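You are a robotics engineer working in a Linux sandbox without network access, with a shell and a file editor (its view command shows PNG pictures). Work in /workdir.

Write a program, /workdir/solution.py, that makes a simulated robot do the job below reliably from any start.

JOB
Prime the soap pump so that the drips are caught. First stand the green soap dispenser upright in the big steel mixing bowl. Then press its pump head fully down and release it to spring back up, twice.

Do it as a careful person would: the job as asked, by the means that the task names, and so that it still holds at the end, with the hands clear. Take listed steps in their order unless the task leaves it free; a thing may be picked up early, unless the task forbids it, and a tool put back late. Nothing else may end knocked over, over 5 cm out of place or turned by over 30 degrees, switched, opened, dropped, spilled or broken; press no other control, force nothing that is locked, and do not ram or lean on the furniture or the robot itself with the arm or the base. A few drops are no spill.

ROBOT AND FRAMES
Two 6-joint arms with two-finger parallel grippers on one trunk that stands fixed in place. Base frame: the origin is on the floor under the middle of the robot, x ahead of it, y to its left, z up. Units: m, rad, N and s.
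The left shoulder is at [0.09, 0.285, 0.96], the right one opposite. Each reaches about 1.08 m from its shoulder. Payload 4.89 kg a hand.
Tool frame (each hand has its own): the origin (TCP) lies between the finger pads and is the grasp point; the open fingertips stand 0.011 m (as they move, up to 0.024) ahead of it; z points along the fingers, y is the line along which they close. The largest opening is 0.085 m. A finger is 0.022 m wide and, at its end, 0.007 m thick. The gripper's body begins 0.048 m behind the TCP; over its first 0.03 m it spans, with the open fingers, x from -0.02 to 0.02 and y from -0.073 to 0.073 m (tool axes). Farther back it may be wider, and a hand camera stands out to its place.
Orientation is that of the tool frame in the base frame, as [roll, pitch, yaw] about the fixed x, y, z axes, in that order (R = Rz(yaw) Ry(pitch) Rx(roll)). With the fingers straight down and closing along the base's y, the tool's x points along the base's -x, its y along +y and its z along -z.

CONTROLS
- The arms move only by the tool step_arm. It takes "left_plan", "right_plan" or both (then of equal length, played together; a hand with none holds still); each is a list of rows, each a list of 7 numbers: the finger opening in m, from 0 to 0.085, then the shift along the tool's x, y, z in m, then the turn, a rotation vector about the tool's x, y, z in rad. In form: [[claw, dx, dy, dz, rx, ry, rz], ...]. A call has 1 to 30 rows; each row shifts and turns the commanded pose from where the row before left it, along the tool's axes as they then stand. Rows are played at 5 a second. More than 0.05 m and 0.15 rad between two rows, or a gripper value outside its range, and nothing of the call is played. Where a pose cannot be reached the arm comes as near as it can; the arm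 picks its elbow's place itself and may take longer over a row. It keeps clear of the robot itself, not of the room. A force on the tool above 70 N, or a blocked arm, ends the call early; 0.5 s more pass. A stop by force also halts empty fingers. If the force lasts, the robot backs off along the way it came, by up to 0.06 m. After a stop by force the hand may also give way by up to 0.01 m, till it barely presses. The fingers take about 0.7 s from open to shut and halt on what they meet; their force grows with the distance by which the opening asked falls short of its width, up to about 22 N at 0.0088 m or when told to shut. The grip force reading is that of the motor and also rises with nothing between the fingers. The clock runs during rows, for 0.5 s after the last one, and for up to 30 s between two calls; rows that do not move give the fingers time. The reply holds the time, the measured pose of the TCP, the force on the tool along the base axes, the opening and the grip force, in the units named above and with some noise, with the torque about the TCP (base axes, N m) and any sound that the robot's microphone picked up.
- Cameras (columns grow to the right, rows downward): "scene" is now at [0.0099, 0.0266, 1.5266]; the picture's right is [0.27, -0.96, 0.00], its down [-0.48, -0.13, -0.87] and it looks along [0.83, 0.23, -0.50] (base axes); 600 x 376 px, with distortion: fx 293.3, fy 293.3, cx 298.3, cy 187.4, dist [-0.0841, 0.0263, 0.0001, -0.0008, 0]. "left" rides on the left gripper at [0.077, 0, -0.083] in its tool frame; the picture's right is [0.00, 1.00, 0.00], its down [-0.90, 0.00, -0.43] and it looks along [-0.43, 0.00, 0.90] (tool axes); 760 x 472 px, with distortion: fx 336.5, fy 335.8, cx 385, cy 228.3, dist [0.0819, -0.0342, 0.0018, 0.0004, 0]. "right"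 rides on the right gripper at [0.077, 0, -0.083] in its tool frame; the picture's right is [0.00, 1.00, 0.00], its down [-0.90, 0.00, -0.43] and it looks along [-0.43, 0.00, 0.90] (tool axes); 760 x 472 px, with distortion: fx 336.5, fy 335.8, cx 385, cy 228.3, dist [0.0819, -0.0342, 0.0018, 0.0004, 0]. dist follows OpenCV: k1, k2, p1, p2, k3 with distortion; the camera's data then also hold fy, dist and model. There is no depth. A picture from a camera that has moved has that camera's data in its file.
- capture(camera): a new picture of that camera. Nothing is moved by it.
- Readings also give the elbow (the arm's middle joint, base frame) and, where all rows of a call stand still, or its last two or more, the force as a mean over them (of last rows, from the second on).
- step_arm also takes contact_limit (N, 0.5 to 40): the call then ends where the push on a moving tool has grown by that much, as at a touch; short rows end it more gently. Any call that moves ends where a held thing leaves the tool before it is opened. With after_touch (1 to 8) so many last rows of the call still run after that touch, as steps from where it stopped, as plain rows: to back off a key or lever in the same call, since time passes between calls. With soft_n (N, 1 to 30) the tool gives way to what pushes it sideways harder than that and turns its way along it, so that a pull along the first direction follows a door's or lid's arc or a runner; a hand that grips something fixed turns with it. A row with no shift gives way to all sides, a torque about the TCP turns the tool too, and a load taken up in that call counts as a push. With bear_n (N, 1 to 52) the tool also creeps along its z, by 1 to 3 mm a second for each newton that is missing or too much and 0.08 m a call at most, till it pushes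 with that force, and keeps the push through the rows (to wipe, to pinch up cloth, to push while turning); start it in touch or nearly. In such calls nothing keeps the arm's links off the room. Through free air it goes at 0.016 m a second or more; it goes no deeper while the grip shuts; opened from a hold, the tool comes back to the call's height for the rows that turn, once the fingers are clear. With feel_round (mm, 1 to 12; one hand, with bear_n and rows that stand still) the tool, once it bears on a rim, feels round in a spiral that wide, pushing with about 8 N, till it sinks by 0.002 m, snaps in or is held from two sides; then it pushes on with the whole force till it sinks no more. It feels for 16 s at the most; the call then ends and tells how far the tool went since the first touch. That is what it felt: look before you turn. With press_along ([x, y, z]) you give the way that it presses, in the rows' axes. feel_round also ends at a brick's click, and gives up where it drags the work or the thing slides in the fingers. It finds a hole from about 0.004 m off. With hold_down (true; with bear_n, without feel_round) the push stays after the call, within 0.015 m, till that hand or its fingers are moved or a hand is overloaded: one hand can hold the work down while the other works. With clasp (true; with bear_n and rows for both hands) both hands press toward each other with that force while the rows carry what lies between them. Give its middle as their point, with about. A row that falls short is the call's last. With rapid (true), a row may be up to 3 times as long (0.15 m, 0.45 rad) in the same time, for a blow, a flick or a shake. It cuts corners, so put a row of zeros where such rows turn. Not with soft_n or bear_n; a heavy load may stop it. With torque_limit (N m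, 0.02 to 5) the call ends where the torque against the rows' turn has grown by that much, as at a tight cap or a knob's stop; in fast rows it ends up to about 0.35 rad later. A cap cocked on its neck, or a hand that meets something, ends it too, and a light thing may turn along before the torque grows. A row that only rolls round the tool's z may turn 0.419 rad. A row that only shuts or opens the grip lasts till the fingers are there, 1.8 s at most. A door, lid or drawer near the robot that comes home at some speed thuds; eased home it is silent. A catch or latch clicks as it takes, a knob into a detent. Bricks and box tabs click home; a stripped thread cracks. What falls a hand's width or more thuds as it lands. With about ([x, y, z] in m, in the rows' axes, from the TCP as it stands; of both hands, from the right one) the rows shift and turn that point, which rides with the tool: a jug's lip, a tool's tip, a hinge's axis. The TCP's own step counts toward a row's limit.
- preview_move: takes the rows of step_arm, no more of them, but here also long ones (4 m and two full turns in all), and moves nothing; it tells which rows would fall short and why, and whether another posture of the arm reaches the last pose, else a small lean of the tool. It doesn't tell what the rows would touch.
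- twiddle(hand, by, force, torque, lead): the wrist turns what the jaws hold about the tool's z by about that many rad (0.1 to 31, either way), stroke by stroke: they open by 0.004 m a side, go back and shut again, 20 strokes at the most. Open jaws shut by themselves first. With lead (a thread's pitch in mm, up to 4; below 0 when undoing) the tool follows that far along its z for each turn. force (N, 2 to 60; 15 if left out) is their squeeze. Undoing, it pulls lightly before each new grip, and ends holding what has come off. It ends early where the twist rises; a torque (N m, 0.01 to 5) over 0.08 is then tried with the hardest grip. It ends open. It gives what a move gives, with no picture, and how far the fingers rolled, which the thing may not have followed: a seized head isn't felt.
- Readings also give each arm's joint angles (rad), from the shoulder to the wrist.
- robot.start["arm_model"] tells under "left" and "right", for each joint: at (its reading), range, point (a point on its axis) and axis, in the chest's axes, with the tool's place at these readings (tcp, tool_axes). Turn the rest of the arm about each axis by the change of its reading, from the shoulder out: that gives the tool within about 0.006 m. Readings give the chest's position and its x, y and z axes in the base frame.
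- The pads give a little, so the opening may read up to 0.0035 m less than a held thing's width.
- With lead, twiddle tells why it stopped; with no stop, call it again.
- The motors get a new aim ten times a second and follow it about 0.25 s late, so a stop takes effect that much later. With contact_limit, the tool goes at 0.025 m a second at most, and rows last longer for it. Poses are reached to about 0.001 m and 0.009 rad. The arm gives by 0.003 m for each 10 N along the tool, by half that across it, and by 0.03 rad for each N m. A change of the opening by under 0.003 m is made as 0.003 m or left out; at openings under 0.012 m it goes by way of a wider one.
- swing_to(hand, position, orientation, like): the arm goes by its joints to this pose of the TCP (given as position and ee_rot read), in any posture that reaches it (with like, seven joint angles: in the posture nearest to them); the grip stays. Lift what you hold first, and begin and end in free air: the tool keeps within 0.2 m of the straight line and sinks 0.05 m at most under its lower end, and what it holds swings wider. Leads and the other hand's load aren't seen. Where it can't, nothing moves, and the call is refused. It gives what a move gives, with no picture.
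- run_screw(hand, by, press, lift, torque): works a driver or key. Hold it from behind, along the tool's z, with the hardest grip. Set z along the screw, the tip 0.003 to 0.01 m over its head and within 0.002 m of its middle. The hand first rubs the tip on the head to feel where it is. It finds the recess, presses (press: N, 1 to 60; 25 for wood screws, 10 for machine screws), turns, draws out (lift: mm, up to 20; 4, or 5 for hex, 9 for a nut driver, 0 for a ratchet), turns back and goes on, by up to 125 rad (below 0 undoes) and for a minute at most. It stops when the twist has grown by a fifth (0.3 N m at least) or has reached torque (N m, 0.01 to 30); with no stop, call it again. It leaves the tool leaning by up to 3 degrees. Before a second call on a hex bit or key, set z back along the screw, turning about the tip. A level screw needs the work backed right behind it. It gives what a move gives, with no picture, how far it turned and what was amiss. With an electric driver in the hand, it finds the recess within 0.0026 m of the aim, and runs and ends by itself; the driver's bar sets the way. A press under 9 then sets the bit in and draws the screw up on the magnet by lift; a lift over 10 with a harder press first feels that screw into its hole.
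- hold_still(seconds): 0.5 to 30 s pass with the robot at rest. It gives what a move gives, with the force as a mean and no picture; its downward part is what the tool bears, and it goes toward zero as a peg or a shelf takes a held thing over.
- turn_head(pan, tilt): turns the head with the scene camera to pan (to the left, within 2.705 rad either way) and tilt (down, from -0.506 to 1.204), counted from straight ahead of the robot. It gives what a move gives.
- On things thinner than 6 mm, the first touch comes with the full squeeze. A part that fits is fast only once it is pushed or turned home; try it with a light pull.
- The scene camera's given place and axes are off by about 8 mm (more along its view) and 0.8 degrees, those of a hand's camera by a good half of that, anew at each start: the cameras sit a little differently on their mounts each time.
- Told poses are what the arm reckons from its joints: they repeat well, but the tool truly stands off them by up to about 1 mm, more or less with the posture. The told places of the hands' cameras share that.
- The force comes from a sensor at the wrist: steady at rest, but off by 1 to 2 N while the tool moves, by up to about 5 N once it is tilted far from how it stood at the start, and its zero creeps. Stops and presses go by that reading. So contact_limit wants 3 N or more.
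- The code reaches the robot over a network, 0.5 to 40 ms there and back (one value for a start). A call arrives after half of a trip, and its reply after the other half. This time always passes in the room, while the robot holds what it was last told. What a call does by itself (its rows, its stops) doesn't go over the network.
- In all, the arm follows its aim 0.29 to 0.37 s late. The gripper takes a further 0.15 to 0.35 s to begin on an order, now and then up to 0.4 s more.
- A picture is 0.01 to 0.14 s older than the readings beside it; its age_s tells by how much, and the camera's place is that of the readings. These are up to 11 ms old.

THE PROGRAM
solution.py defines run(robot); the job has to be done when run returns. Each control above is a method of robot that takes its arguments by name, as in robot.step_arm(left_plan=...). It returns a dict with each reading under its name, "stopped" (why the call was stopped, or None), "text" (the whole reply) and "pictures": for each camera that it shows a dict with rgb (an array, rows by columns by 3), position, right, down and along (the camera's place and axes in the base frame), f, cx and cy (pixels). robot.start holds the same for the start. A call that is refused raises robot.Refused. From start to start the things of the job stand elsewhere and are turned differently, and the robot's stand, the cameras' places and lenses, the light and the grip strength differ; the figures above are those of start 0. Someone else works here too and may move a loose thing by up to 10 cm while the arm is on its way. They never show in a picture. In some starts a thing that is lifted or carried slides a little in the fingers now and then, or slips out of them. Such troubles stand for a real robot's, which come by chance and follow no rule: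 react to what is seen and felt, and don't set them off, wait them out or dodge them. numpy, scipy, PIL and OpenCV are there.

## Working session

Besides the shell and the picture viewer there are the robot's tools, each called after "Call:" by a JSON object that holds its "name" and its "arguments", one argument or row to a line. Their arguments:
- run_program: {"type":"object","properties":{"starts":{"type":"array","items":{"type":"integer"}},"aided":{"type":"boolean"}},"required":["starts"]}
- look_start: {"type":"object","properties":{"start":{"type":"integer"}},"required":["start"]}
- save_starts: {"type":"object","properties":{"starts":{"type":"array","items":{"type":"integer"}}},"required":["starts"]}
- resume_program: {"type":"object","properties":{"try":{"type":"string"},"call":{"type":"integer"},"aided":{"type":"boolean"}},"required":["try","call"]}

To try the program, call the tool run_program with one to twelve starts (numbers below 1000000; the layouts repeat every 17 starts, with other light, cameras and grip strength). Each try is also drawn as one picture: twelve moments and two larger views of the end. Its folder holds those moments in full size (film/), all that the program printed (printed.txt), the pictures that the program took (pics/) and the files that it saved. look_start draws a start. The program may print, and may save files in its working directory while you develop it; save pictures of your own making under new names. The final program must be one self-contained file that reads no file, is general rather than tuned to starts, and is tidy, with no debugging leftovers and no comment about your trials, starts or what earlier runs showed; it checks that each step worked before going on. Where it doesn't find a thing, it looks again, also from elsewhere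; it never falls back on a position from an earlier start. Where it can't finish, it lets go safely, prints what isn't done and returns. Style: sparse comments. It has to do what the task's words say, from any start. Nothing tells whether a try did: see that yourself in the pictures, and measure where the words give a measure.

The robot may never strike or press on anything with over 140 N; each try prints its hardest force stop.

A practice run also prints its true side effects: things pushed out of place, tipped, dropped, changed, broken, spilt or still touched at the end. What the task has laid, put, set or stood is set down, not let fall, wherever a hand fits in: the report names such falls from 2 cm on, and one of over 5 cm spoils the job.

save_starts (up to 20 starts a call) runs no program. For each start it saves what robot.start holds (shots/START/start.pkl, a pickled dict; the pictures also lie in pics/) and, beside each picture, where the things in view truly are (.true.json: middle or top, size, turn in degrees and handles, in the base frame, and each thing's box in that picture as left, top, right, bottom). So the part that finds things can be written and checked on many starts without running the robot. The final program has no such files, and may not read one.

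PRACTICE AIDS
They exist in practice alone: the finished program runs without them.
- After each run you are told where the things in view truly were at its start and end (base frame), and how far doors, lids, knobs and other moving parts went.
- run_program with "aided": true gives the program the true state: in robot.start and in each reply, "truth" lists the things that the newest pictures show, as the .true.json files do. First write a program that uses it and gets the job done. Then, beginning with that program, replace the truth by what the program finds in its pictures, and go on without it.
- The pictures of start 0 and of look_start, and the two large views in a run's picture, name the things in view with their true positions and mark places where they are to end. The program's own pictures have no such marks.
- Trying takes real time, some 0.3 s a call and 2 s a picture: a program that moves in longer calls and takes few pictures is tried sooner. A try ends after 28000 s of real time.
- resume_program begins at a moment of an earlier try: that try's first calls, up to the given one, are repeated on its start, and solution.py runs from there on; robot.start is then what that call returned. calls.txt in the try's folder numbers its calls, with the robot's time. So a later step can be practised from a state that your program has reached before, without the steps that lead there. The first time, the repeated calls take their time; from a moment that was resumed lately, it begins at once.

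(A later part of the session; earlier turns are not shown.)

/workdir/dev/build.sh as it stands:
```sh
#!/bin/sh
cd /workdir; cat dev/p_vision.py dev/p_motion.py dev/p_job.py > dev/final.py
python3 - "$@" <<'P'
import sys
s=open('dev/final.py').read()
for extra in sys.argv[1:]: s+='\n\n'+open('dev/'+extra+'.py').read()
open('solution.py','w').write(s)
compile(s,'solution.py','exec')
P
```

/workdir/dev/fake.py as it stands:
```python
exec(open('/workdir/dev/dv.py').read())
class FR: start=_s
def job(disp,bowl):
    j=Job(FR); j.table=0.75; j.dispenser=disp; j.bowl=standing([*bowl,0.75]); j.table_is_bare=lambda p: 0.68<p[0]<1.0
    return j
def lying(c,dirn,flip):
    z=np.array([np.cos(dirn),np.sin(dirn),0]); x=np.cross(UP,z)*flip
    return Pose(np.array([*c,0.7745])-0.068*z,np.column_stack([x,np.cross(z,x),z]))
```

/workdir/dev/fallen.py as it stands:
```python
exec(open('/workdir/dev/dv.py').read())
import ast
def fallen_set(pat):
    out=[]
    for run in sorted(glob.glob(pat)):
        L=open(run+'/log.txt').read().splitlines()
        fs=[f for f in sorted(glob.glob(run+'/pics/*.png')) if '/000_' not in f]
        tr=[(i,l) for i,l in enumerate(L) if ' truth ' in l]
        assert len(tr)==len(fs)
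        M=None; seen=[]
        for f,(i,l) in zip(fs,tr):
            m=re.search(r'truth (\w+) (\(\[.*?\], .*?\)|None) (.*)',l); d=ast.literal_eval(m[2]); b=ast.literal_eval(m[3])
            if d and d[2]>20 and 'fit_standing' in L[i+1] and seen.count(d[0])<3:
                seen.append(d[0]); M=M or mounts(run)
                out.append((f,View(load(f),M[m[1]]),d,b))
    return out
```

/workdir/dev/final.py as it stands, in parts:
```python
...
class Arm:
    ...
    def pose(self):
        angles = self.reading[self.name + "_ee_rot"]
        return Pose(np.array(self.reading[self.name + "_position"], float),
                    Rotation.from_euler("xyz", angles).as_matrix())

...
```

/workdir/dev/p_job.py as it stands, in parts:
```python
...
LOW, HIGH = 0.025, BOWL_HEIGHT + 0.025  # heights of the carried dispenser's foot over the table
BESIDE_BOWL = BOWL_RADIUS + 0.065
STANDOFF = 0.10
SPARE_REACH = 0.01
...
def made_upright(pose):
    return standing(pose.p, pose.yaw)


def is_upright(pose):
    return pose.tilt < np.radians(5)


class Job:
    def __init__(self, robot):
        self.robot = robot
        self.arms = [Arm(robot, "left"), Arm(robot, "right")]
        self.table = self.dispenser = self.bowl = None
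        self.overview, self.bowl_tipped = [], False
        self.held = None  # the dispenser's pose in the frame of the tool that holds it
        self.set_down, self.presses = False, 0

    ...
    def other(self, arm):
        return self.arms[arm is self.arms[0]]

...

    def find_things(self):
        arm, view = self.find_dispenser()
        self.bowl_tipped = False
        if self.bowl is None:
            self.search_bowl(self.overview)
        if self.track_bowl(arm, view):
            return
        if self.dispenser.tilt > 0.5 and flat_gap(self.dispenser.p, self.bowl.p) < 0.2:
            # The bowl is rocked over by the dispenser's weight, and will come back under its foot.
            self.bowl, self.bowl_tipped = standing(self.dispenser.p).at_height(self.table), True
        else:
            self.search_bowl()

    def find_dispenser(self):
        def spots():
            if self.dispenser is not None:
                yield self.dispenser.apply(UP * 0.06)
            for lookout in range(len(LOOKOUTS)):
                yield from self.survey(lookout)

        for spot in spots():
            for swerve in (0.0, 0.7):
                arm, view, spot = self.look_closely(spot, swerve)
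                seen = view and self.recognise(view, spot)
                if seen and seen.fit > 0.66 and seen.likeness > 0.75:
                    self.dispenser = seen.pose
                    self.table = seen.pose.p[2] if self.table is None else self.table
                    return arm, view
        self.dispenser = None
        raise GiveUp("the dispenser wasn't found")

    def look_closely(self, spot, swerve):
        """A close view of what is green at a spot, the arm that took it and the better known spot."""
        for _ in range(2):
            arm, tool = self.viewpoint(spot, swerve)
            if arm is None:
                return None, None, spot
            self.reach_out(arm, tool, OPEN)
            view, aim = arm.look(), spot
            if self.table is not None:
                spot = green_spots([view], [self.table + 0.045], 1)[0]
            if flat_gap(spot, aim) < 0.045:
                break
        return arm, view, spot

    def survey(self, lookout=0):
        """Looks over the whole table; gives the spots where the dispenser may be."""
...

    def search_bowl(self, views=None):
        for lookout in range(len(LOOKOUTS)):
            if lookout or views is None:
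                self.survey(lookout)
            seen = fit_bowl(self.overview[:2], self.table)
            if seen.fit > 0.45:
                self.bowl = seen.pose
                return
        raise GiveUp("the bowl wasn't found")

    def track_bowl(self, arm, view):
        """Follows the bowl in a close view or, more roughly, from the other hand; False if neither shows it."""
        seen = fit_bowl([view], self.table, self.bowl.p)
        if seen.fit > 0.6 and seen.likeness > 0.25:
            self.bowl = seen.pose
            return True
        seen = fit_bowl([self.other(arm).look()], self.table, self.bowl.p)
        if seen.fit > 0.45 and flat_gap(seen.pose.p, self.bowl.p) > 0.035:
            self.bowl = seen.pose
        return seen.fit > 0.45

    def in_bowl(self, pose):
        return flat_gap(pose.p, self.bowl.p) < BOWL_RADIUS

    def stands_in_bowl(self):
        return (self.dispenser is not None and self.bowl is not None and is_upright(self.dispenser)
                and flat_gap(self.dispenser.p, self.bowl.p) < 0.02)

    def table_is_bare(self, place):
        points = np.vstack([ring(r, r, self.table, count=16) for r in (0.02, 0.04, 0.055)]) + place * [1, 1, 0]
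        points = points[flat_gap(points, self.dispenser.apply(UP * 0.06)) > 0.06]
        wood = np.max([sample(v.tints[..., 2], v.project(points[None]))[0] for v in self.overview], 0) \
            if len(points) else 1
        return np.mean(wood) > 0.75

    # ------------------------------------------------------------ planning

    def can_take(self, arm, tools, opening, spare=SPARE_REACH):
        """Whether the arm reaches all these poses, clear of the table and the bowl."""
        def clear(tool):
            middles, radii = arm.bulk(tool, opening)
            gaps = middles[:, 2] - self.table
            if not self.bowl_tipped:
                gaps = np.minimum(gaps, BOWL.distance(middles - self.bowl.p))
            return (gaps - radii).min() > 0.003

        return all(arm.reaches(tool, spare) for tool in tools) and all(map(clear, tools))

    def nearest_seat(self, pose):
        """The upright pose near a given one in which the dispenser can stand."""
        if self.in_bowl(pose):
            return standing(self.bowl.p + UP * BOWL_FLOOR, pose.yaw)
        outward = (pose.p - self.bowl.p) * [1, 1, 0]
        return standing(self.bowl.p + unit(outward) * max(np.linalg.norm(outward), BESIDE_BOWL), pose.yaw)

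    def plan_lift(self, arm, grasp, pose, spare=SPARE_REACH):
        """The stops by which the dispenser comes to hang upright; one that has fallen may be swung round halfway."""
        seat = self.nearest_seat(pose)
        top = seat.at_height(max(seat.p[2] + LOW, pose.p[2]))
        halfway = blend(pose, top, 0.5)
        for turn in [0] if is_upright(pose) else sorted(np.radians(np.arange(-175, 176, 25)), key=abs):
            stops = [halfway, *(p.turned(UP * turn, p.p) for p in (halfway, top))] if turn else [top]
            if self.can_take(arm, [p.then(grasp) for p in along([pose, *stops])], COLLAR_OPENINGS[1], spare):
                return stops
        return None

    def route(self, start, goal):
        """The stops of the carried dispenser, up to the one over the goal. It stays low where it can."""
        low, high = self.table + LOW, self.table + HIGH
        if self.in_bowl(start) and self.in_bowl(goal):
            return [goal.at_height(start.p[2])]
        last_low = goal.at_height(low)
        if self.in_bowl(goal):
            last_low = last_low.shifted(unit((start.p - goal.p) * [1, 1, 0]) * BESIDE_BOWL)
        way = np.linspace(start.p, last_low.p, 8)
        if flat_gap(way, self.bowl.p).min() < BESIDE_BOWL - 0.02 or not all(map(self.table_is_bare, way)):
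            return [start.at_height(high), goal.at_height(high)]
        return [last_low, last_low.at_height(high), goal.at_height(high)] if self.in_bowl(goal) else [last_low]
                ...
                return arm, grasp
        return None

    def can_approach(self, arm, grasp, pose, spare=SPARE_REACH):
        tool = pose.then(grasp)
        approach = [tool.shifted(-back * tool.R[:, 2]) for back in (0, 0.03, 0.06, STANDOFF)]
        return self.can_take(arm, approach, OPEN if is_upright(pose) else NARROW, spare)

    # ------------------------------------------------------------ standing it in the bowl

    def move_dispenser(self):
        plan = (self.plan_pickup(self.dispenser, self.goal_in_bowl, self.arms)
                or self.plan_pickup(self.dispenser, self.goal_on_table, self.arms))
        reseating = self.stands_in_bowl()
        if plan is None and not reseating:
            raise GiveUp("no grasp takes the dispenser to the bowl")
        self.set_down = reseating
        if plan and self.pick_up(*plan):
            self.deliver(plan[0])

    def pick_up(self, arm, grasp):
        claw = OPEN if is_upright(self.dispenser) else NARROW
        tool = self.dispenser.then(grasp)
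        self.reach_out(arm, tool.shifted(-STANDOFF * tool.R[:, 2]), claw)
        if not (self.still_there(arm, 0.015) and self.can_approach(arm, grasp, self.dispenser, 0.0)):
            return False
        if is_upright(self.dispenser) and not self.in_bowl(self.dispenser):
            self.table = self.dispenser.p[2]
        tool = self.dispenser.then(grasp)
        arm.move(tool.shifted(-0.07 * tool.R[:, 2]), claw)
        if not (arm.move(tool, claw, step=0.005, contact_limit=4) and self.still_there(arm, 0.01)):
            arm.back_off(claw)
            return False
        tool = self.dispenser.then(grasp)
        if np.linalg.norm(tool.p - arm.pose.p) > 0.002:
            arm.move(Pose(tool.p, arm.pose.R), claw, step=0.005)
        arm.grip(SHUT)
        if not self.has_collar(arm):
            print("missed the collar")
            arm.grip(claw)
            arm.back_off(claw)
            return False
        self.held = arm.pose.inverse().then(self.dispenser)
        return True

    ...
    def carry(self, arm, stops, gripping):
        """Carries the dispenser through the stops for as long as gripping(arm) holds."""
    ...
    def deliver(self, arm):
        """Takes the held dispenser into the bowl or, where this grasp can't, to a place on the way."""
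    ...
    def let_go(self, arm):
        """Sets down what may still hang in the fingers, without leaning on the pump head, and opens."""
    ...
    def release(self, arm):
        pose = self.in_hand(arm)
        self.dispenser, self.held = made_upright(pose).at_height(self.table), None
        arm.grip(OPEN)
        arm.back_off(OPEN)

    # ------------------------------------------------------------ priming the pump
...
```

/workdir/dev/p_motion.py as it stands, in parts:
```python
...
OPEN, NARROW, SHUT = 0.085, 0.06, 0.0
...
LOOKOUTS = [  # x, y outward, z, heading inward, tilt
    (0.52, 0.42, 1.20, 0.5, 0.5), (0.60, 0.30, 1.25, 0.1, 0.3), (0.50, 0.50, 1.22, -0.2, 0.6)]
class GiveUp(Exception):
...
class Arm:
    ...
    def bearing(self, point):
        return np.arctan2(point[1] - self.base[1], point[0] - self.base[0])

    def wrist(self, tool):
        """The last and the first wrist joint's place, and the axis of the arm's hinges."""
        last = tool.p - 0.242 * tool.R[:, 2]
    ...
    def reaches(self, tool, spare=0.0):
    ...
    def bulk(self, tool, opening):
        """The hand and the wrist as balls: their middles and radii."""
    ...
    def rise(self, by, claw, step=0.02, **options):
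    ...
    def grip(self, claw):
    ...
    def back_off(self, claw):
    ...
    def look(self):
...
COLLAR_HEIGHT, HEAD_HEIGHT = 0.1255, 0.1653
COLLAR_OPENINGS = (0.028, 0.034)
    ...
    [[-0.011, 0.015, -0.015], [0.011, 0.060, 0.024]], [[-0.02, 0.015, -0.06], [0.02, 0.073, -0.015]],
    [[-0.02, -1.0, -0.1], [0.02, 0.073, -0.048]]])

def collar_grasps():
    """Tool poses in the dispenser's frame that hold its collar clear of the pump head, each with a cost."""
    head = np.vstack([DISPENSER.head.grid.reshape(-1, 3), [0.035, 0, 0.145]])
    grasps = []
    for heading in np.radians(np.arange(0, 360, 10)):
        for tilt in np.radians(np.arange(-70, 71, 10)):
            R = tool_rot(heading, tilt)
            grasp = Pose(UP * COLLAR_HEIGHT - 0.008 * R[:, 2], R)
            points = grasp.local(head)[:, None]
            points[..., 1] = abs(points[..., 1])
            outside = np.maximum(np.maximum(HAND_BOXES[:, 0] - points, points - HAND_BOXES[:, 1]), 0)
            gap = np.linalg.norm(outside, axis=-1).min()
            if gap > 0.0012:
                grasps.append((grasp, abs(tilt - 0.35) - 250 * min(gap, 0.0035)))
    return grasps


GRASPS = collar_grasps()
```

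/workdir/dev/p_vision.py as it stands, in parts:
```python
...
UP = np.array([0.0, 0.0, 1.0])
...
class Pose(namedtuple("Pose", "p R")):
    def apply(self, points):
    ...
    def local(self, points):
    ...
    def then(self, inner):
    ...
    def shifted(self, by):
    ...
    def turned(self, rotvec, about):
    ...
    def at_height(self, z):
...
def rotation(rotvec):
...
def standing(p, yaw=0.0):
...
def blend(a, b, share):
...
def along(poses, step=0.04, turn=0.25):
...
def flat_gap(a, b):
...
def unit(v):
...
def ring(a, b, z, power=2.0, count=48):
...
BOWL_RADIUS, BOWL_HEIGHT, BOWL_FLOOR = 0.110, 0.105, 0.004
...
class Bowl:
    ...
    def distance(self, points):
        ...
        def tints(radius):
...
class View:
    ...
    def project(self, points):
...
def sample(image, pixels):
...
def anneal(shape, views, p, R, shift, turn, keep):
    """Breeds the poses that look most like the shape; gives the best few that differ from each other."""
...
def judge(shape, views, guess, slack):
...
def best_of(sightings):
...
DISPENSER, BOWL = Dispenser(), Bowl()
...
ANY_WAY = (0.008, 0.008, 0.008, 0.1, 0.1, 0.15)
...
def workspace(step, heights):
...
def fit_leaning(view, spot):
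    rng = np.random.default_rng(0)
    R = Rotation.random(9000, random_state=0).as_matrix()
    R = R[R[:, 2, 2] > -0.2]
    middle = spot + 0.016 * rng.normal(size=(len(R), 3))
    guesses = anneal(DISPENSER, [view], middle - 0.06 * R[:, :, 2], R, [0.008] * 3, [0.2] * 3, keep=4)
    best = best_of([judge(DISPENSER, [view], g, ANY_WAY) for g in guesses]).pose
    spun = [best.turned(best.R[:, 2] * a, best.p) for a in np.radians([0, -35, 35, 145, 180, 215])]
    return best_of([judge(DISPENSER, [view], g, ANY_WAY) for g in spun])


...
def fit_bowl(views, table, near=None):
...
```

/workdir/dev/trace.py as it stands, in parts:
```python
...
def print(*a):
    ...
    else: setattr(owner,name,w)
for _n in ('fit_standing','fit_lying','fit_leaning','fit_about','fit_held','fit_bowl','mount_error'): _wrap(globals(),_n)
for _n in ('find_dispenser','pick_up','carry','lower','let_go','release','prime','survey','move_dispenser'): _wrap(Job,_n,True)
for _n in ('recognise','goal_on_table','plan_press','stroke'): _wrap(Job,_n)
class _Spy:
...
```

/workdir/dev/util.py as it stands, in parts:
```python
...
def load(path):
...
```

View /tmp/m.png

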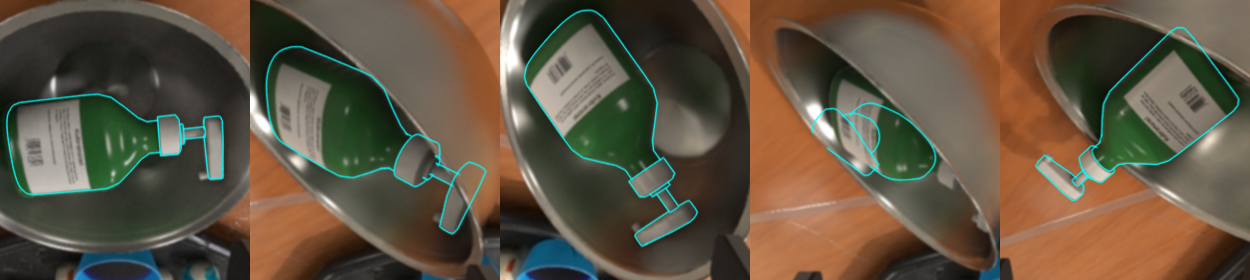

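```bash
cd /workdir; python3 - <<'E'
s=open('dev/p_vision.py').read()
s=s.replace("middle = spot + 0.016 * rng.normal(size=(len(R), 3))","middle = spot + 0.02 * rng.normal(size=(len(R), 3))")
s=s.replace("[0.008] * 3, [0.2] * 3, keep=4)","[0.008] * 3, [0.2] * 3, keep=6)")
s=s.replace("""    return best_of([judge(DISPENSER, [view], g, ANY_WAY) for g in spun])
""","""    best = best_of([judge(DISPENSER, [view], g, ANY_WAY) for g in spun]).pose
    return judge(DISPENSER, [view], best, ANY_WAY)
""")
s+='''

def fit_rocked_bowl(view, table, load):
    """Fits a bowl that has rocked onto its side under a load at the given place."""
    rng = np.random.default_rng(0)
    middle = np.append(load[:2], table + BOWL_HEIGHT) + rng.normal(size=(6000, 3)) * [0.025, 0.025, 0.005]
    R = rotation(unit(rng.normal(size=middle.shape) * [1, 1, 0]) * rng.uniform(0.5, 1.0, (len(middle), 1)))
    guesses = anneal(BOWL, [view], middle - R @ BOWL.middle, R, [0.008, 0.008, 0.002], [0.1, 0.1, 0], keep=6)
    return best_of([judge(BOWL, [view], g, ANY_WAY) for g in guesses])
'''
open('dev/p_vision.py','w').write(s)
E
sh dev/build.sh trace
cat > dev/t.py <<'E'
exec(open('/workdir/dev/fallen.py').read())
import time,pickle
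S=fallen_set('runs/017_start*')
ims=[]
for f,v,d,b in S:
    s=fit_rocked_bowl(v,0.75,np.array(d[0])); l=fit_bowl([v],0.75,np.array(d[0]))
    print(f[9:].replace('/pics',''),b[1],'err %.3f tilt %.0f fit %.2f like %.2f | level fit %.2f like %.2f'%(np.linalg.norm(s.pose.apply(UP*0.052)-b[0]),np.degrees(s.pose.tilt),s.fit,s.likeness,l.fit,l.likeness))
E
python3 dev/t.py
```

```text
start0/070_left.png 0 err 0.041 tilt 50 fit 0.43 like 0.30 | level fit 0.98 like 0.82
start1/041_left.png 0 err 0.096 tilt 62 fit 0.33 like 0.12 | level fit 0.77 like 0.41
start13/038_left.png 0 err 0.285 tilt 58 fit 0.33 like -0.30 | level fit 0.26 like -0.35
start2/076_left.png 47 err 0.017 tilt 48 fit 0.36 like 0.17 | level fit 0.02 like 0.13
start2/078_left.png 47 err 0.002 tilt 47 fit 0.79 like 0.73 | level fit 0.38 like -0.08
start2/085_left.png 47 err 0.025 tilt 58 fit 0.42 like 0.09 | level fit 0.36 like -0.23
start5/058_left.png 47 err 0.012 tilt 48 fit 0.64 like -0.04 | level fit 0.07 like 0.02
start5/060_left.png 47 err 0.003 tilt 46 fit 0.83 like 0.75 | level fit 0.30 like 0.15
start5/141_left.png 47 err 0.002 tilt 38 fit 0.85 like 0.71 | level fit 0.32 like 0.09
start5/152_left.png 47 err 0.003 tilt 48 fit 0.92 like 0.70 | level fit 0.27 like 0.22
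start5/161_left.png 47 err 0.002 tilt 35 fit 0.91 like 0.71 | level fit 0.34 like 0.21
start5/171_left.png 47 err 0.003 tilt 43 fit 0.88 like 0.84 | level fit 0.38 like 0.11
start5/190_left.png 47 err 0.003 tilt 34 fit 0.85 like 0.76 | level fit 0.25 like 0.18
start5/200_left.png 47 err 0.004 tilt 41 fit 0.83 like 0.90 | level fit 0.45 like 0.25
start5/209_left.png 47 err 0.002 tilt 49 fit 0.83 like 0.85 | level fit 0.43 like 0.22
start6/040_left.png 0 err 0.006 tilt 10 fit 0.45 like 0.19 | level fit 0.99 like 0.85
start9/061_left.png 0 err 0.053 tilt 36 fit 0.32 like 0.12 | level fit 0.87 like 0.79
```

```bash
cd /workdir; python3 - <<'E'
def rep(s,a,b):
    assert s.count(a)==1,(s.count(a),a)
    return s.replace(a,b)
def cut(s,a,b,new):
    i=s.index(a); j=s.index(b,i); return s[:i]+new+s[j:]
s=open('dev/p_vision.py').read()
s=rep(s,"rng.uniform(0.5, 1.0, (len(middle), 1))","rng.uniform(0.7, 0.9, (len(middle), 1))")
s=rep(s,"[0.008, 0.008, 0.002], [0.1, 0.1, 0], keep=6)\n    return best_of([judge(BOWL, [view], g, ANY_WAY) for g in guesses])","[0.008, 0.008, 0.002], [0.03, 0.03, 0.1], keep=6)\n    return best_of([judge(BOWL, [view], g, (0.008, 0.008, 0.003, 0.03, 0.03, 0.1)) for g in guesses])")
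open('dev/p_vision.py','w').write(s)

s=open('dev/p_motion.py').read()
s=rep(s,"    [[-0.02, -1.0, -0.1], [0.02, 0.073, -0.048]]])","    [[-0.02, -1.0, -0.1], [0.02, 0.073, -0.048]], [[0.05, -1.0, -0.12], [0.105, 0.03, -0.07]]])")
s=rep(s,'''hold its collar clear of the pump head, each with a cost."""
    head = np.vstack([DISPENSER.head.grid.reshape(-1, 3), [0.035, 0, 0.145]])
''','''hold its collar clear of head and body, each with a cost."""
    body = DISPENSER.points[DISPENSER.points[:, 2] < 0.1]
    rest = np.vstack([DISPENSER.head.grid.reshape(-1, 3), [0.035, 0, 0.145], body])
''')
s=rep(s,"np.arange(-70, 71, 10)","np.arange(-120, 121, 10)")
s=rep(s,"grasp.local(head)","grasp.local(rest)")
open('dev/p_motion.py','w').write(s)

s=open('dev/p_job.py').read()
s=rep(s,'''def is_upright(pose):
    return pose.tilt < np.radians(5)
''','''def laid_flat(pose):
    axis, side = unit(pose.R[:, 2] * [1, 1, 0]), UP * np.copysign(1, pose.R[2, 1])
    return Pose(pose.p, np.column_stack([np.cross(side, axis), side, axis]))


def is_upright(pose):
    return pose.tilt < np.radians(5)


def claw_for(pose):
    return OPEN if is_upright(pose) else NARROW


def turns(step):
    return sorted(np.radians(np.arange(-180 + step, 181, step)), key=abs)
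''')
s=rep(s,"        self.overview, self.bowl_tipped = [], False\n","        self.overview = []\n")
s=cut(s,"    def find_things(self):","    def find_dispenser(self):",'''    def find_things(self):
        arm, view = self.find_dispenser()
        if self.bowl is None:
            self.search_bowl()
        if not self.track_bowl(arm, view):
            self.survey()
            self.search_bowl()

''')
s=rep(s,"for swerve in (0.0, 0.7):","for swerve in (0.0, 0.7, -0.7):")
s=rep(s,"[self.table + 0.045]","[self.table + 0.055]")
s=rep(s,'''    def search_bowl(self, views=None):
        for lookout in range(len(LOOKOUTS)):
            if lookout or views is None:
''','''    def search_bowl(self):
        for lookout in range(len(LOOKOUTS)):
            if lookout:
''')
s=cut(s,"        seen = fit_bowl([view], self.table, self.bowl.p)\n","    def in_bowl(",'''        self.bowl = standing(self.bowl.p).at_height(self.table)
        seen = fit_bowl([view], self.table, self.bowl.p)
        if seen.fit < 0.6 and self.held is None and not is_upright(self.dispenser):
            seen = fit_rocked_bowl(view, self.table, self.dispenser.apply(UP * 0.06))
        if seen.fit > 0.6 and seen.likeness > 0.25:
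            self.bowl = seen.pose
            return True
        seen = fit_bowl([self.other(arm).look()], self.table, self.bowl.p)
        if seen.fit > 0.45 and flat_gap(seen.pose.p, self.bowl.p) > 0.035:
            self.bowl = seen.pose
        return seen.fit > 0.45

''')
s=cut(s,"    def table_is_bare(","    # ------------------------------------------------------------ planning",'''    def table_is_bare(self, place):
        points = np.vstack([ring(r, r, self.table, count=16) for r in (0.02, 0.04, 0.055)]) + place * [1, 1, 0]
        wood = np.max([sample(v.tints[..., 2], v.project(points[None]))[0] for v in self.overview], 0)
        beside = flat_gap(points, self.dispenser.apply(UP * 0.06)) > 0.06
        return not beside.any() or wood[beside].mean() > 0.75

''')
s=cut(s,"    def can_take(","    # ------------------------------------------------------------ standing it",'''    def can_take(self, arm, tools, opening, spare=SPARE_REACH):
        """Whether the arm reaches all these poses, clear of the table and the bowl."""
        def clear(tool):
            middles, radii = arm.bulk(tool, opening)
            gaps = np.minimum(middles[:, 2] - self.table, BOWL.distance(self.bowl.local(middles)))
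            return (gaps - radii).min() > 0.003

        return all(arm.reaches(tool, spare) for tool in tools) and all(map(clear, tools))

    def can_approach(self, arm, grasp, pose, spare=SPARE_REACH):
        tool = pose.then(grasp)
        approach = [tool.shifted(-back * tool.R[:, 2]) for back in (0, 0.03, 0.06, STANDOFF)]
        return self.can_take(arm, approach, claw_for(pose), spare)

    def can_carry(self, arm, grasp, stops, spare=SPARE_REACH):
        def can_hold(poses):
            return self.can_take(arm, [p.then(grasp) for p in poses], COLLAR_OPENINGS[1], spare)

        return can_hold(stops[1:]) and can_hold(along(stops))

    def can_place(self, arm, grasp, start, goal, spare=SPARE_REACH):
        return (self.can_take(arm, [goal.then(grasp)], OPEN, spare)
                and self.can_carry(arm, grasp, [start, *self.route(start, goal)], spare))

    def grasps(self, pose, arms):
        """The arms and grasps that can take the dispenser at a pose, the handiest first."""
        def cost(option):
            arm, grasp, grasp_cost = option
            tool = pose.then(grasp)
            return grasp_cost + 2 * abs(tool.R[2, 1]) + flat_gap(arm.wrist(tool)[1], arm.base)

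        options = [(arm, *g) for arm in arms for g in GRASPS if arm.reaches(pose.then(g[0]), SPARE_REACH)]
        return ((arm, grasp) for arm, grasp, _ in sorted(options, key=cost) if self.can_approach(arm, grasp, pose))

    def bowl_seat(self, yaw):
        return standing(self.bowl.p, yaw).at_height(self.table + BOWL_FLOOR)

    def nearest_seat(self, pose):
        """The upright pose near a given one in which the dispenser can stand."""
        if self.in_bowl(pose):
            return self.bowl_seat(pose.yaw)
        outward = (pose.p - self.bowl.p) * [1, 1, 0]
        place = self.bowl.p + unit(outward) * max(np.linalg.norm(outward), BESIDE_BOWL)
        return standing(place, pose.yaw).at_height(self.table)

    def bare_places(self, start, arm, reach):
        """Free places on the table within an arm's reach, first those on the way from start to the bowl."""
        places = workspace(0.04, [self.table]).reshape(-1, 3)
        places = places[(flat_gap(places, self.bowl.p) > BESIDE_BOWL + 0.04) & (flat_gap(places, arm.base) < reach)]
        cost = flat_gap(places, start.p) + flat_gap(places, self.bowl.p) + 0.5 * flat_gap(places, arm.base)
        return filter(self.table_is_bare, places[np.argsort(cost)[:200]])

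    def plan_lift(self, arm, grasp, pose, spare=SPARE_REACH):
        """The stops by which the dispenser comes to hang upright.

        One that has fallen may first be hoisted clear and drawn nearer, and be swung round halfway."""
        seat, fallen = self.nearest_seat(pose), pose.tilt > 0.5
        ways = [] if fallen and self.in_bowl(pose) else [[pose, seat.at_height(max(seat.p[2] + LOW, pose.p[2]))]]
        for pull in (0.0, 0.1, 0.2) if fallen else ():
            hoisted = pose.shifted(pull * unit(arm.base - pose.p)).at_height(self.table + HIGH + 0.02)
            ways.append([pose, pose.shifted(UP * 0.05), hoisted, made_upright(hoisted)])
        for *before, top in ways:
            halfway = blend(before[-1], top, 0.5)
            for turn in [0] if is_upright(pose) else turns(30):
                ending = [halfway, *(p.turned(UP * turn, p.p) for p in (halfway, top))] if turn else [top]
                if self.can_carry(arm, grasp, before + ending, spare):
                    return before[1:] + ending
        return None

    def route(self, start, goal):
        """The stops of the carried dispenser, up to the one over the goal. It stays low where it can."""
        low, high = self.table + LOW, self.table + HIGH
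        last_low = goal.at_height(low)
        if self.in_bowl(goal):
            last_low = last_low.shifted(unit((start.p - goal.p) * [1, 1, 0]) * BESIDE_BOWL)
        way = np.linspace(start.p, last_low.p, 8)
        if flat_gap(way, self.bowl.p).min() < BESIDE_BOWL - 0.02 or not all(map(self.table_is_bare, way)):
            return [start.at_height(high), goal.at_height(high)]
        return [last_low, last_low.at_height(high), goal.at_height(high)] if self.in_bowl(goal) else [last_low]

    def goal_in_bowl(self, arm, grasp, start, spare=SPARE_REACH):
        goals = (self.bowl_seat(start.yaw + turn) for turn in turns(10))
        return next((goal for goal in goals if self.can_place(arm, grasp, start, goal, spare)), None)

    def goal_on_table(self, arm, grasp, start):
        """A place where the dispenser can be set down, to be taken to the bowl with a new grasp."""
        taker = min(self.arms, key=lambda a: flat_gap(a.base, self.bowl.p))
        for place in self.bare_places(start, taker, 0.92):
            for turn in np.radians([0, 180, 30, -30, 150, 210]):
                goal = standing(place, taker.bearing(place) + turn)
                if self.can_place(arm, grasp, start, goal) and self.plan_pickup(goal, self.goal_in_bowl, [taker]):
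                    return goal
        return None

    def plan_pickup(self, pose, find_goal, arms):
        """The handiest arm and grasp for the dispenser at a pose with which find_goal succeeds."""
        for arm, grasp in self.grasps(pose, arms):
            lift = self.plan_lift(arm, grasp, pose)
            if lift and find_goal(arm, grasp, lift[-1]):
                return arm, grasp
        return None

    def plan_shift(self):
        """An arm, a grasp and the stops that lay a fallen dispenser crosswise at a handier place."""
        pose, flat = self.dispenser, laid_flat(self.dispenser)
        heading = np.arctan2(flat.R[1, 2], flat.R[0, 2])
        for arm, grasp in self.grasps(pose, self.arms):
            for place in self.bare_places(pose, arm, 0.84):
                for across in (np.pi / 2, -np.pi / 2):
                    R = rotation(UP * (arm.bearing(place) + across - heading)) @ flat.R
                    goal = Pose(place + UP * 0.035 - 0.08 * R[:, 2], R)
                    ends = goal.apply([[0, 0, 0], [0, 0, HEAD_HEIGHT]])
                    stops = [pose.shifted(UP * 0.05), *(p.at_height(self.table + HIGH + 0.02) for p in (pose, goal)), goal]
                    if (flat_gap(ends, self.bowl.p).min() > BESIDE_BOWL + 0.03 and all(map(self.table_is_bare, ends))
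                            and self.can_carry(arm, grasp, [pose, *stops])):
                        return arm, grasp, stops
        raise GiveUp("no grasp takes the dispenser to the bowl")

''')
s=cut(s,"        reseating = self.stands_in_bowl()","        tool = self.dispenser.then(grasp)\n        self.reach_out",'''        self.set_down = self.stands_in_bowl()
        if plan:
            if self.pick_up(*plan):
                self.deliver(plan[0])
        elif not is_upright(self.dispenser):
            self.shift(*self.plan_shift())
        elif not self.stands_in_bowl():
            raise GiveUp("no grasp takes the dispenser to the bowl")

    def shift(self, arm, grasp, stops):
        if self.pick_up(arm, grasp):
            if self.carry(arm, stops, self.has_collar):
                arm.rise(-0.02, SHUT, step=0.004, contact_limit=4)
                self.release(arm)
            else:
                self.let_go(arm)

    def pick_up(self, arm, grasp):
        claw = claw_for(self.dispenser)
''')
s=rep(s,"            self.bowl_tipped = False\n","")
s=rep(s,'''        arm.grip(OPEN)
        arm.back_off(OPEN)
''','''        arm.grip(claw_for(pose))
        arm.back_off(claw_for(pose))
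''')
open('dev/p_job.py','w').write(s)
s=open('dev/trace.py').read().replace("'fit_bowl',","'fit_bowl','fit_rocked_bowl',").replace("'goal_on_table',","'goal_on_table','plan_shift',"); open('dev/trace.py','w').write(s)
E
sh dev/build.sh trace
cat > dev/t.py <<'E'
exec(open('/workdir/dev/fake.py').read())
import time
print(len(GRASPS))
def plan(j):
    p=j.plan_pickup(j.dispenser,j.goal_on_table,j.arms)
    if p: return 'ok%d'%len(j.plan_lift(*p,j.dispenser))
    try: a,g,st=j.plan_shift()
    except GiveUp: return 'NO'
    j.dispenser=st[-1].shifted(-0.01*UP)
    return 'sh+' if j.plan_pickup(j.dispenser,j.goal_on_table,j.arms) else 'sh-'
for c,bowl in [((0.85,0.05),(0.85,0.28)),((0.93,-0.15),(0.9,0.1)),((0.98,0.1),(0.95,0.32)),((0.89,0.024),(0.817,0.206))]:
    out=[]
    for d in range(0,360,45):
        t=time.time(); r=plan(job(lying(c,np.radians(d),1),bowl)); out.append('%d:%s(%.0fs)'%(d,r,time.time()-t))
    print(c,' '.join(out),flush=True)
E
timeout 550 python3 dev/t.py
```

```text
479
(0.85, 0.05) 0:sh+(0s) 45:ok5(0s) 90:ok3(0s) 135:ok5(0s) 180:ok5(0s) 225:ok5(0s) 270:ok5(0s) 315:ok5(0s)
(0.93, -0.15) 0:sh+(0s) 45:sh+(0s) 90:sh+(0s) 135:ok5(0s) 180:ok5(0s) 225:ok5(0s) 270:ok5(0s) 315:sh+(0s)
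(0.98, 0.1) 0:NO(0s) 45:NO(0s) 90:NO(0s) 135:ok5(0s) 180:ok5(0s) 225:ok5(0s) 270:NO(0s) 315:NO(0s)
(0.89, 0.024) 0:sh+(0s) 45:NO(0s) 90:sh+(0s) 135:NO(0s) 180:ok5(0s) 225:ok5(0s) 270:ok5(0s) 315:sh+(0s)
```

```bash
cd /workdir; sed -i 's/np.arange(-120, 121, 10)/np.arange(-140, 141, 10)/' dev/p_motion.py; sh dev/build.sh trace; cat > dev/t2.py <<'E'
exec(open('/workdir/dev/fake.py').read())
old={}; exec(open('/workdir/dev/sol_015.py').read().split('import time as _time')[0],old)
key=lambda g: tuple(np.round(g.R.ravel(),2)+0.0)
A={key(g):c for g,c in old['GRASPS']}; B={key(g):c for g,c in GRASPS}
print(len(A),len(B),'lost',sum(k not in B for k in A),'cost changed',sum(abs(A[k]-B[k])>1e-6 for k in A if k in B))
from collections import Counter
print(sorted(Counter(int(round(np.degrees(np.arccos(np.clip(-g.R[2,2],-1,1))))) for g,_ in GRASPS).items()))
print(sorted(Counter(int(round(np.degrees(np.arccos(np.clip(-k[8],-1,1))))) for k in A if k not in B or abs(A[k]-B[k])>1e-6).items()))
E
python3 dev/t2.py; sed -i 's/range(0,360,45)/(0,45,90,113,135,270,315)/' dev/t.py; timeout 550 python3 dev/t.py
```

```text
194 479 lost 0 cost changed 0
[(0, 6), (10, 12), (20, 12), (30, 16), (40, 20), (50, 32), (60, 44), (70, 52), (80, 60), (90, 60), (100, 72), (110, 70), (120, 23)]
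[]
479
(0.85, 0.05) 0:sh+(0s) 45:ok5(0s) 90:ok3(0s) 113:ok5(0s) 135:ok5(0s) 270:ok5(0s) 315:ok5(0s)
(0.93, -0.15) 0:sh+(0s) 45:sh+(0s) 90:sh+(0s) 113:ok3(0s) 135:ok5(0s) 270:ok5(0s) 315:sh+(0s)
(0.98, 0.1) 0:NO(0s) 45:NO(0s) 90:NO(0s) 113:ok5(0s) 135:ok5(0s) 270:NO(0s) 315:NO(0s)
(0.89, 0.024) 0:sh+(0s) 45:NO(0s) 90:sh+(0s) 113:sh+(0s) 135:NO(0s) 270:ok5(0s) 315:sh+(0s)
```

```bash
cd /workdir; sed -i 's/np.arange(-140, 141, 10)/np.arange(-120, 121, 10)/' dev/p_motion.py; sh dev/build.sh trace x_m x_drop
```

```text
(no output)
```

Call:
{"name": "run_program", "arguments": {
  "starts": [0,2,4,5,9,13],
  "aided": true
}}

```text
start 0: the program ran to its end; ended at 162 s after 94 calls; force stops 0; side effects: mixing bowl tipped; soap tipped; mixing bowl was pushed out of place; soap was dropped, not set down; soap dispenser was let fall 12 cm into its place; picture: runs/018_start0/film.png
truly, at the start (base frame, m): soap dispenser middle [0.933, 0.02, 0.818], turned 95.0 degrees; mixing bowl top [0.954, 0.262, 0.754], turned 98.0 degrees; soap dispenser pump middle [0.934, 0.01, 0.908], slid to -0.0 (shut 0.0, open 0.013)
truly, at the end (base frame, m): soap dispenser middle [0.949, 0.199, 0.825], turned 92.0 degrees; mixing bowl top [0.953, 0.251, 0.787], turned 101.0 degrees; soap dispenser pump middle [0.955, 0.256, 0.895], slid to 0.0 (shut 0.0, open 0.013)
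truly, parts that move: soap dispenser pump slides from 0 (shut) to 13 (open) mm: -0 at the start, -0 to 0.3 on the way, 0 at the end
the dispenser slipped
FORCED rim 0.075
the dispenser slipped
stopped because no grasp takes the dispenser to the bowl; not done: standing the dispenser in the bowl, press 1 of the pump, press 2 of the pump

start 2: the program ran to its end; ended at 189 s after 116 calls; force stops 0; side effects: soap tipped; soap on the floor; spilled 5 ml or g; mixing bowl was pushed out of place; soap pump was pressed out of turn; mixing bowl was dropped, not set down; picture: runs/018_start2/film.png
truly, at the start (base frame, m): soap dispenser middle [0.947, -0.163, 0.818], turned -131.0 degrees; mixing bowl top [0.854, 0.288, 0.754], turned -50.0 degrees; soap dispenser pump middle [0.953, -0.156, 0.908], slid to -0.0 (shut 0.0, open 0.013)
truly, at the end (base frame, m): soap dispenser middle [0.33, 0.377, 0.024], turned -76.0 degrees; mixing bowl top [0.808, 0.058, 0.004], turned 102.0 degrees; soap dispenser pump middle [0.415, 0.408, 0.023], slid to -0.0 (shut 0.0, open 0.013)
truly, parts that move: soap dispenser pump slides from 0 (shut) to 13 (open) mm: -0 at the start, -0 to 2.1 on the way, -0 at the end
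the dispenser slipped
FORCED rim 0.099
the dispenser slipped
stopped because the dispenser wasn't found; not done: standing the dispenser in the bowl, press 1 of the pump, press 2 of the pump

start 4: the program ran to its end; ended at 112 s after 67 calls; force stops 0; side effects: soap was dropped, not set down; soap dispenser was let fall 12 cm into its place; picture: runs/018_start4/film.png
truly, at the start (base frame, m): soap dispenser middle [0.807, -0.103, 0.818], turned 24.0 degrees; mixing bowl top [0.879, 0.364, 0.754], turned -90.0 degrees; soap dispenser pump middle [0.798, -0.107, 0.908], slid to -0.0 (shut 0.0, open 0.013)
truly, at the end (base frame, m): soap dispenser middle [0.879, 0.364, 0.822], turned 0.0 degrees; soap dispenser pump middle [0.869, 0.364, 0.912], slid to -0.0 (shut 0.0, open 0.013)
truly, parts that move: soap dispenser pump slides from 0 (shut) to 13 (open) mm: -0 at the start, -0 to 13 on the way, -0 at the end
FORCED rim 0.044
the dispenser slipped
press 1: down 11 mm to the stop, 23 N
press 2: down 11 mm to the stop, 23 N

start 5: the program ran to its end; ended at 288 s after 157 calls; force stops 0; side effects: soap tipped; soap was dropped, not set down; soap dispenser was let fall 13 cm into its place; picture: runs/018_start5/film.png
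truly, at the start (base frame, m): soap dispenser middle [0.9, -0.282, 0.818], turned 0.0 degrees; mixing bowl top [0.787, 0.188, 0.754], turned 10.0 degrees; soap dispenser pump middle [0.89, -0.282, 0.908], slid to -0.0 (shut 0.0, open 0.013); steel mixing bowl middle [0.787, 0.188, 0.802], turned 10.0 degrees
truly, at the end (base frame, m): soap dispenser middle [0.788, 0.175, 0.812], turned 15.0 degrees; mixing bowl top [0.785, 0.186, 0.754], turned 9.0 degrees; soap dispenser pump middle [0.756, 0.257, 0.813], slid to 0.0015 (shut 0.0, open 0.013)
truly, parts that move: soap dispenser pump slides from 0 (shut) to 13 (open) mm: -0 at the start, -0 to 1.5 on the way, 1.5 at the end
FORCED rim 0.093
the dispenser slipped
the dispenser isn't where it was
the dispenser isn't where it was
the dispenser isn't where it was
the dispenser isn't where it was
the dispenser isn't where it was
the dispenser isn't where it was
the dispenser isn't where it was
the dispenser isn't where it was
the dispenser isn't where it was
the dispenser isn't where it was
the dispenser isn't where it was
the dispenser isn't where it was
the dispenser isn't where it was
stopped because too many attempts; not done: standing the dispenser in the bowl, press 1 of the pump, press 2 of the pump

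start 9: the program ran to its end; ended at 139 s after 84 calls; force stops 0; side effects: soap was dropped, not set down; soap dispenser was let fall 11 cm into its place; picture: runs/018_start9/film.png
truly, at the start (base frame, m): soap dispenser middle [0.952, -0.156, 0.818], turned 81.0 degrees; soap dispenser pump middle [0.95, -0.166, 0.908], slid to -0.0 (shut 0.0, open 0.013)
truly, at the end (base frame, m): soap dispenser middle [0.962, 0.298, 0.822], turned -21.0 degrees; soap dispenser pump middle [0.953, 0.302, 0.912], slid to -0.0 (shut 0.0, open 0.013)
truly, parts that move: soap dispenser pump slides from 0 (shut) to 13 (open) mm: -0 at the start, -0 to 13 on the way, -0 at the end
FORCED rim 0.077
the dispenser slipped
press 1: down 12 mm to the stop, 20 N
press 2: down 12 mm to the stop, 20 N

start 13: the program ran to its end; ended at 113 s after 64 calls; force stops 0; side effects: mixing bowl tipped; soap tipped; mixing bowl on the floor; mixing bowl was pushed out of place; picture: runs/018_start13/film.png
truly, at the start (base frame, m): soap dispenser middle [0.941, -0.116, 0.818], turned 11.0 degrees; mixing bowl top [0.817, 0.206, 0.754], turned 2.0 degrees; soap dispenser pump middle [0.931, -0.118, 0.908], slid to -0.0 (shut 0.0, open 0.013)
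truly, at the end (base frame, m): soap dispenser middle [0.721, 0.488, 0.774], turned 7.0 degrees; mixing bowl top [0.814, 0.26, 0.101], turned -109.0 degrees; soap dispenser pump middle [0.701, 0.576, 0.773], slid to -0.0 (shut 0.0, open 0.013)
truly, parts that move: soap dispenser pump slides from 0 (shut) to 13 (open) mm: -0 at the start, -0 to -0 on the way, -0 at the end
FORCED rim 0.106
the dispenser slipped
stopped because the bowl wasn't found; not done: standing the dispenser in the bowl, press 1 of the pump, press 2 of the pump
```

```bash
cd /workdir; sed -n '/FORCED/,$p' runs/018_start13/log.txt | grep -v 'fit_standing\|fit_lying\|fit_leaning\|find_dispenser\|carry ->' | cut -c1-210 | sed -n 6,32p
```

```text
 28  49.4        truth left ([0.874, 0.037, 0.774], 49.0, 90) ([0.794, 0.226, 0.802], 0)
 30  51.2        truth left ([0.874, 0.037, 0.774], 49.0, 90) ([0.794, 0.226, 0.802], 0)
 30  51.2    recognise -> S([0.924 -0.007 0.774 y-133 t90] fit0.87 like1.73) 1.2s
 30  51.2    fit_bowl -> S([0.795 0.226 0.749 y0 t0] fit0.81 like0.41) 
 30  51.2 > move_dispenser
 30  51.2    goal_on_table -> None 
 30  51.2    goal_on_table -> None 
 30  51.2    plan_shift -> (left,[0.001 0.008 0.126 y-100 t90],([0.924 -0.007 0.824 y-133 t90],[0.924 -0.007 0.900 y-133 t90],[0.730 0.421 0.900 y-173 t90],[0.730 0.421 0.785 y-173 t90])) 
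 30  51.2 > pick_up left [0.001 0.008 0.126 y-100 t90]
 32  59.9        truth left ([0.874, 0.037, 0.774], 49.0, 90) ([0.794, 0.226, 0.802], 0)
 32  59.9    fit_about -> S([0.927 -0.006 0.774 y-131 t91] fit0.77 like1.37) 
 35  65.7        truth left ([0.874, 0.037, 0.774], 49.0, 90) ([0.794, 0.226, 0.802], 0)
 35  65.7    fit_about -> S([0.926 -0.008 0.775 y-133 t91] fit0.67 like0.98) 
 36  68.2        step l 5 [0.8302, 0.0737, 0.7805] F [0.7, -0.1, 0.0] o 0.0304 
 36  68.2    pick_up -> True 
 36  68.2 > carry left ([0.924 -0.007 0.824 y-133 t90],[0.924 -0.007 0.900 y-133 t90],[0.730 0.421 0.900 y-173 t90],[0.730 0.421 0.785 y-173 t90])
 37  69.7        step l 4 [0.8264, 0.0743, 0.8315] F [0.3, 0.8, -3.4] o 0.0304 
 38  71.7        step l 6 [0.827, 0.0736, 0.9077] F [0.0, 0.3, -2.3] o 0.0304 
 39  74.2        step l 9 [0.7821, 0.2548, 0.9088] F [0.6, -0.8, -0.2] o 0.0304 
 40  76.5        step l 8 [0.746, 0.4033, 0.9079] F [0.4, -0.6, -2.4] o 0.0304 
 41  78.8        step l 8 [0.7146, 0.546, 0.9059] F [-0.2, -0.5, -2.3] o 0.0304 
 42  81.0        step l 7 [0.7139, 0.5452, 0.7915] F [-0.3, 1.5, 1.4] o 0.0304 
 43  82.7        step l 8 [0.7141, 0.5454, 0.7796] F [0.2, 0.3, -0.2] o 0.0304 stopped in row 6 (left hand): the force on the tool changed by as much as w
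 43  82.7 > release left
 47  91.6        truth left ([0.721, 0.488, 0.774], 7.0, 90) None
 47  91.6    recognise -> S([0.731 0.420 0.771 y-172 t90] fit0.87 like1.78) 1.1s
 47  91.6    fit_bowl -> S([0.993 0.264 0.750 y0 t0] fit0.38 like0.04) 
```

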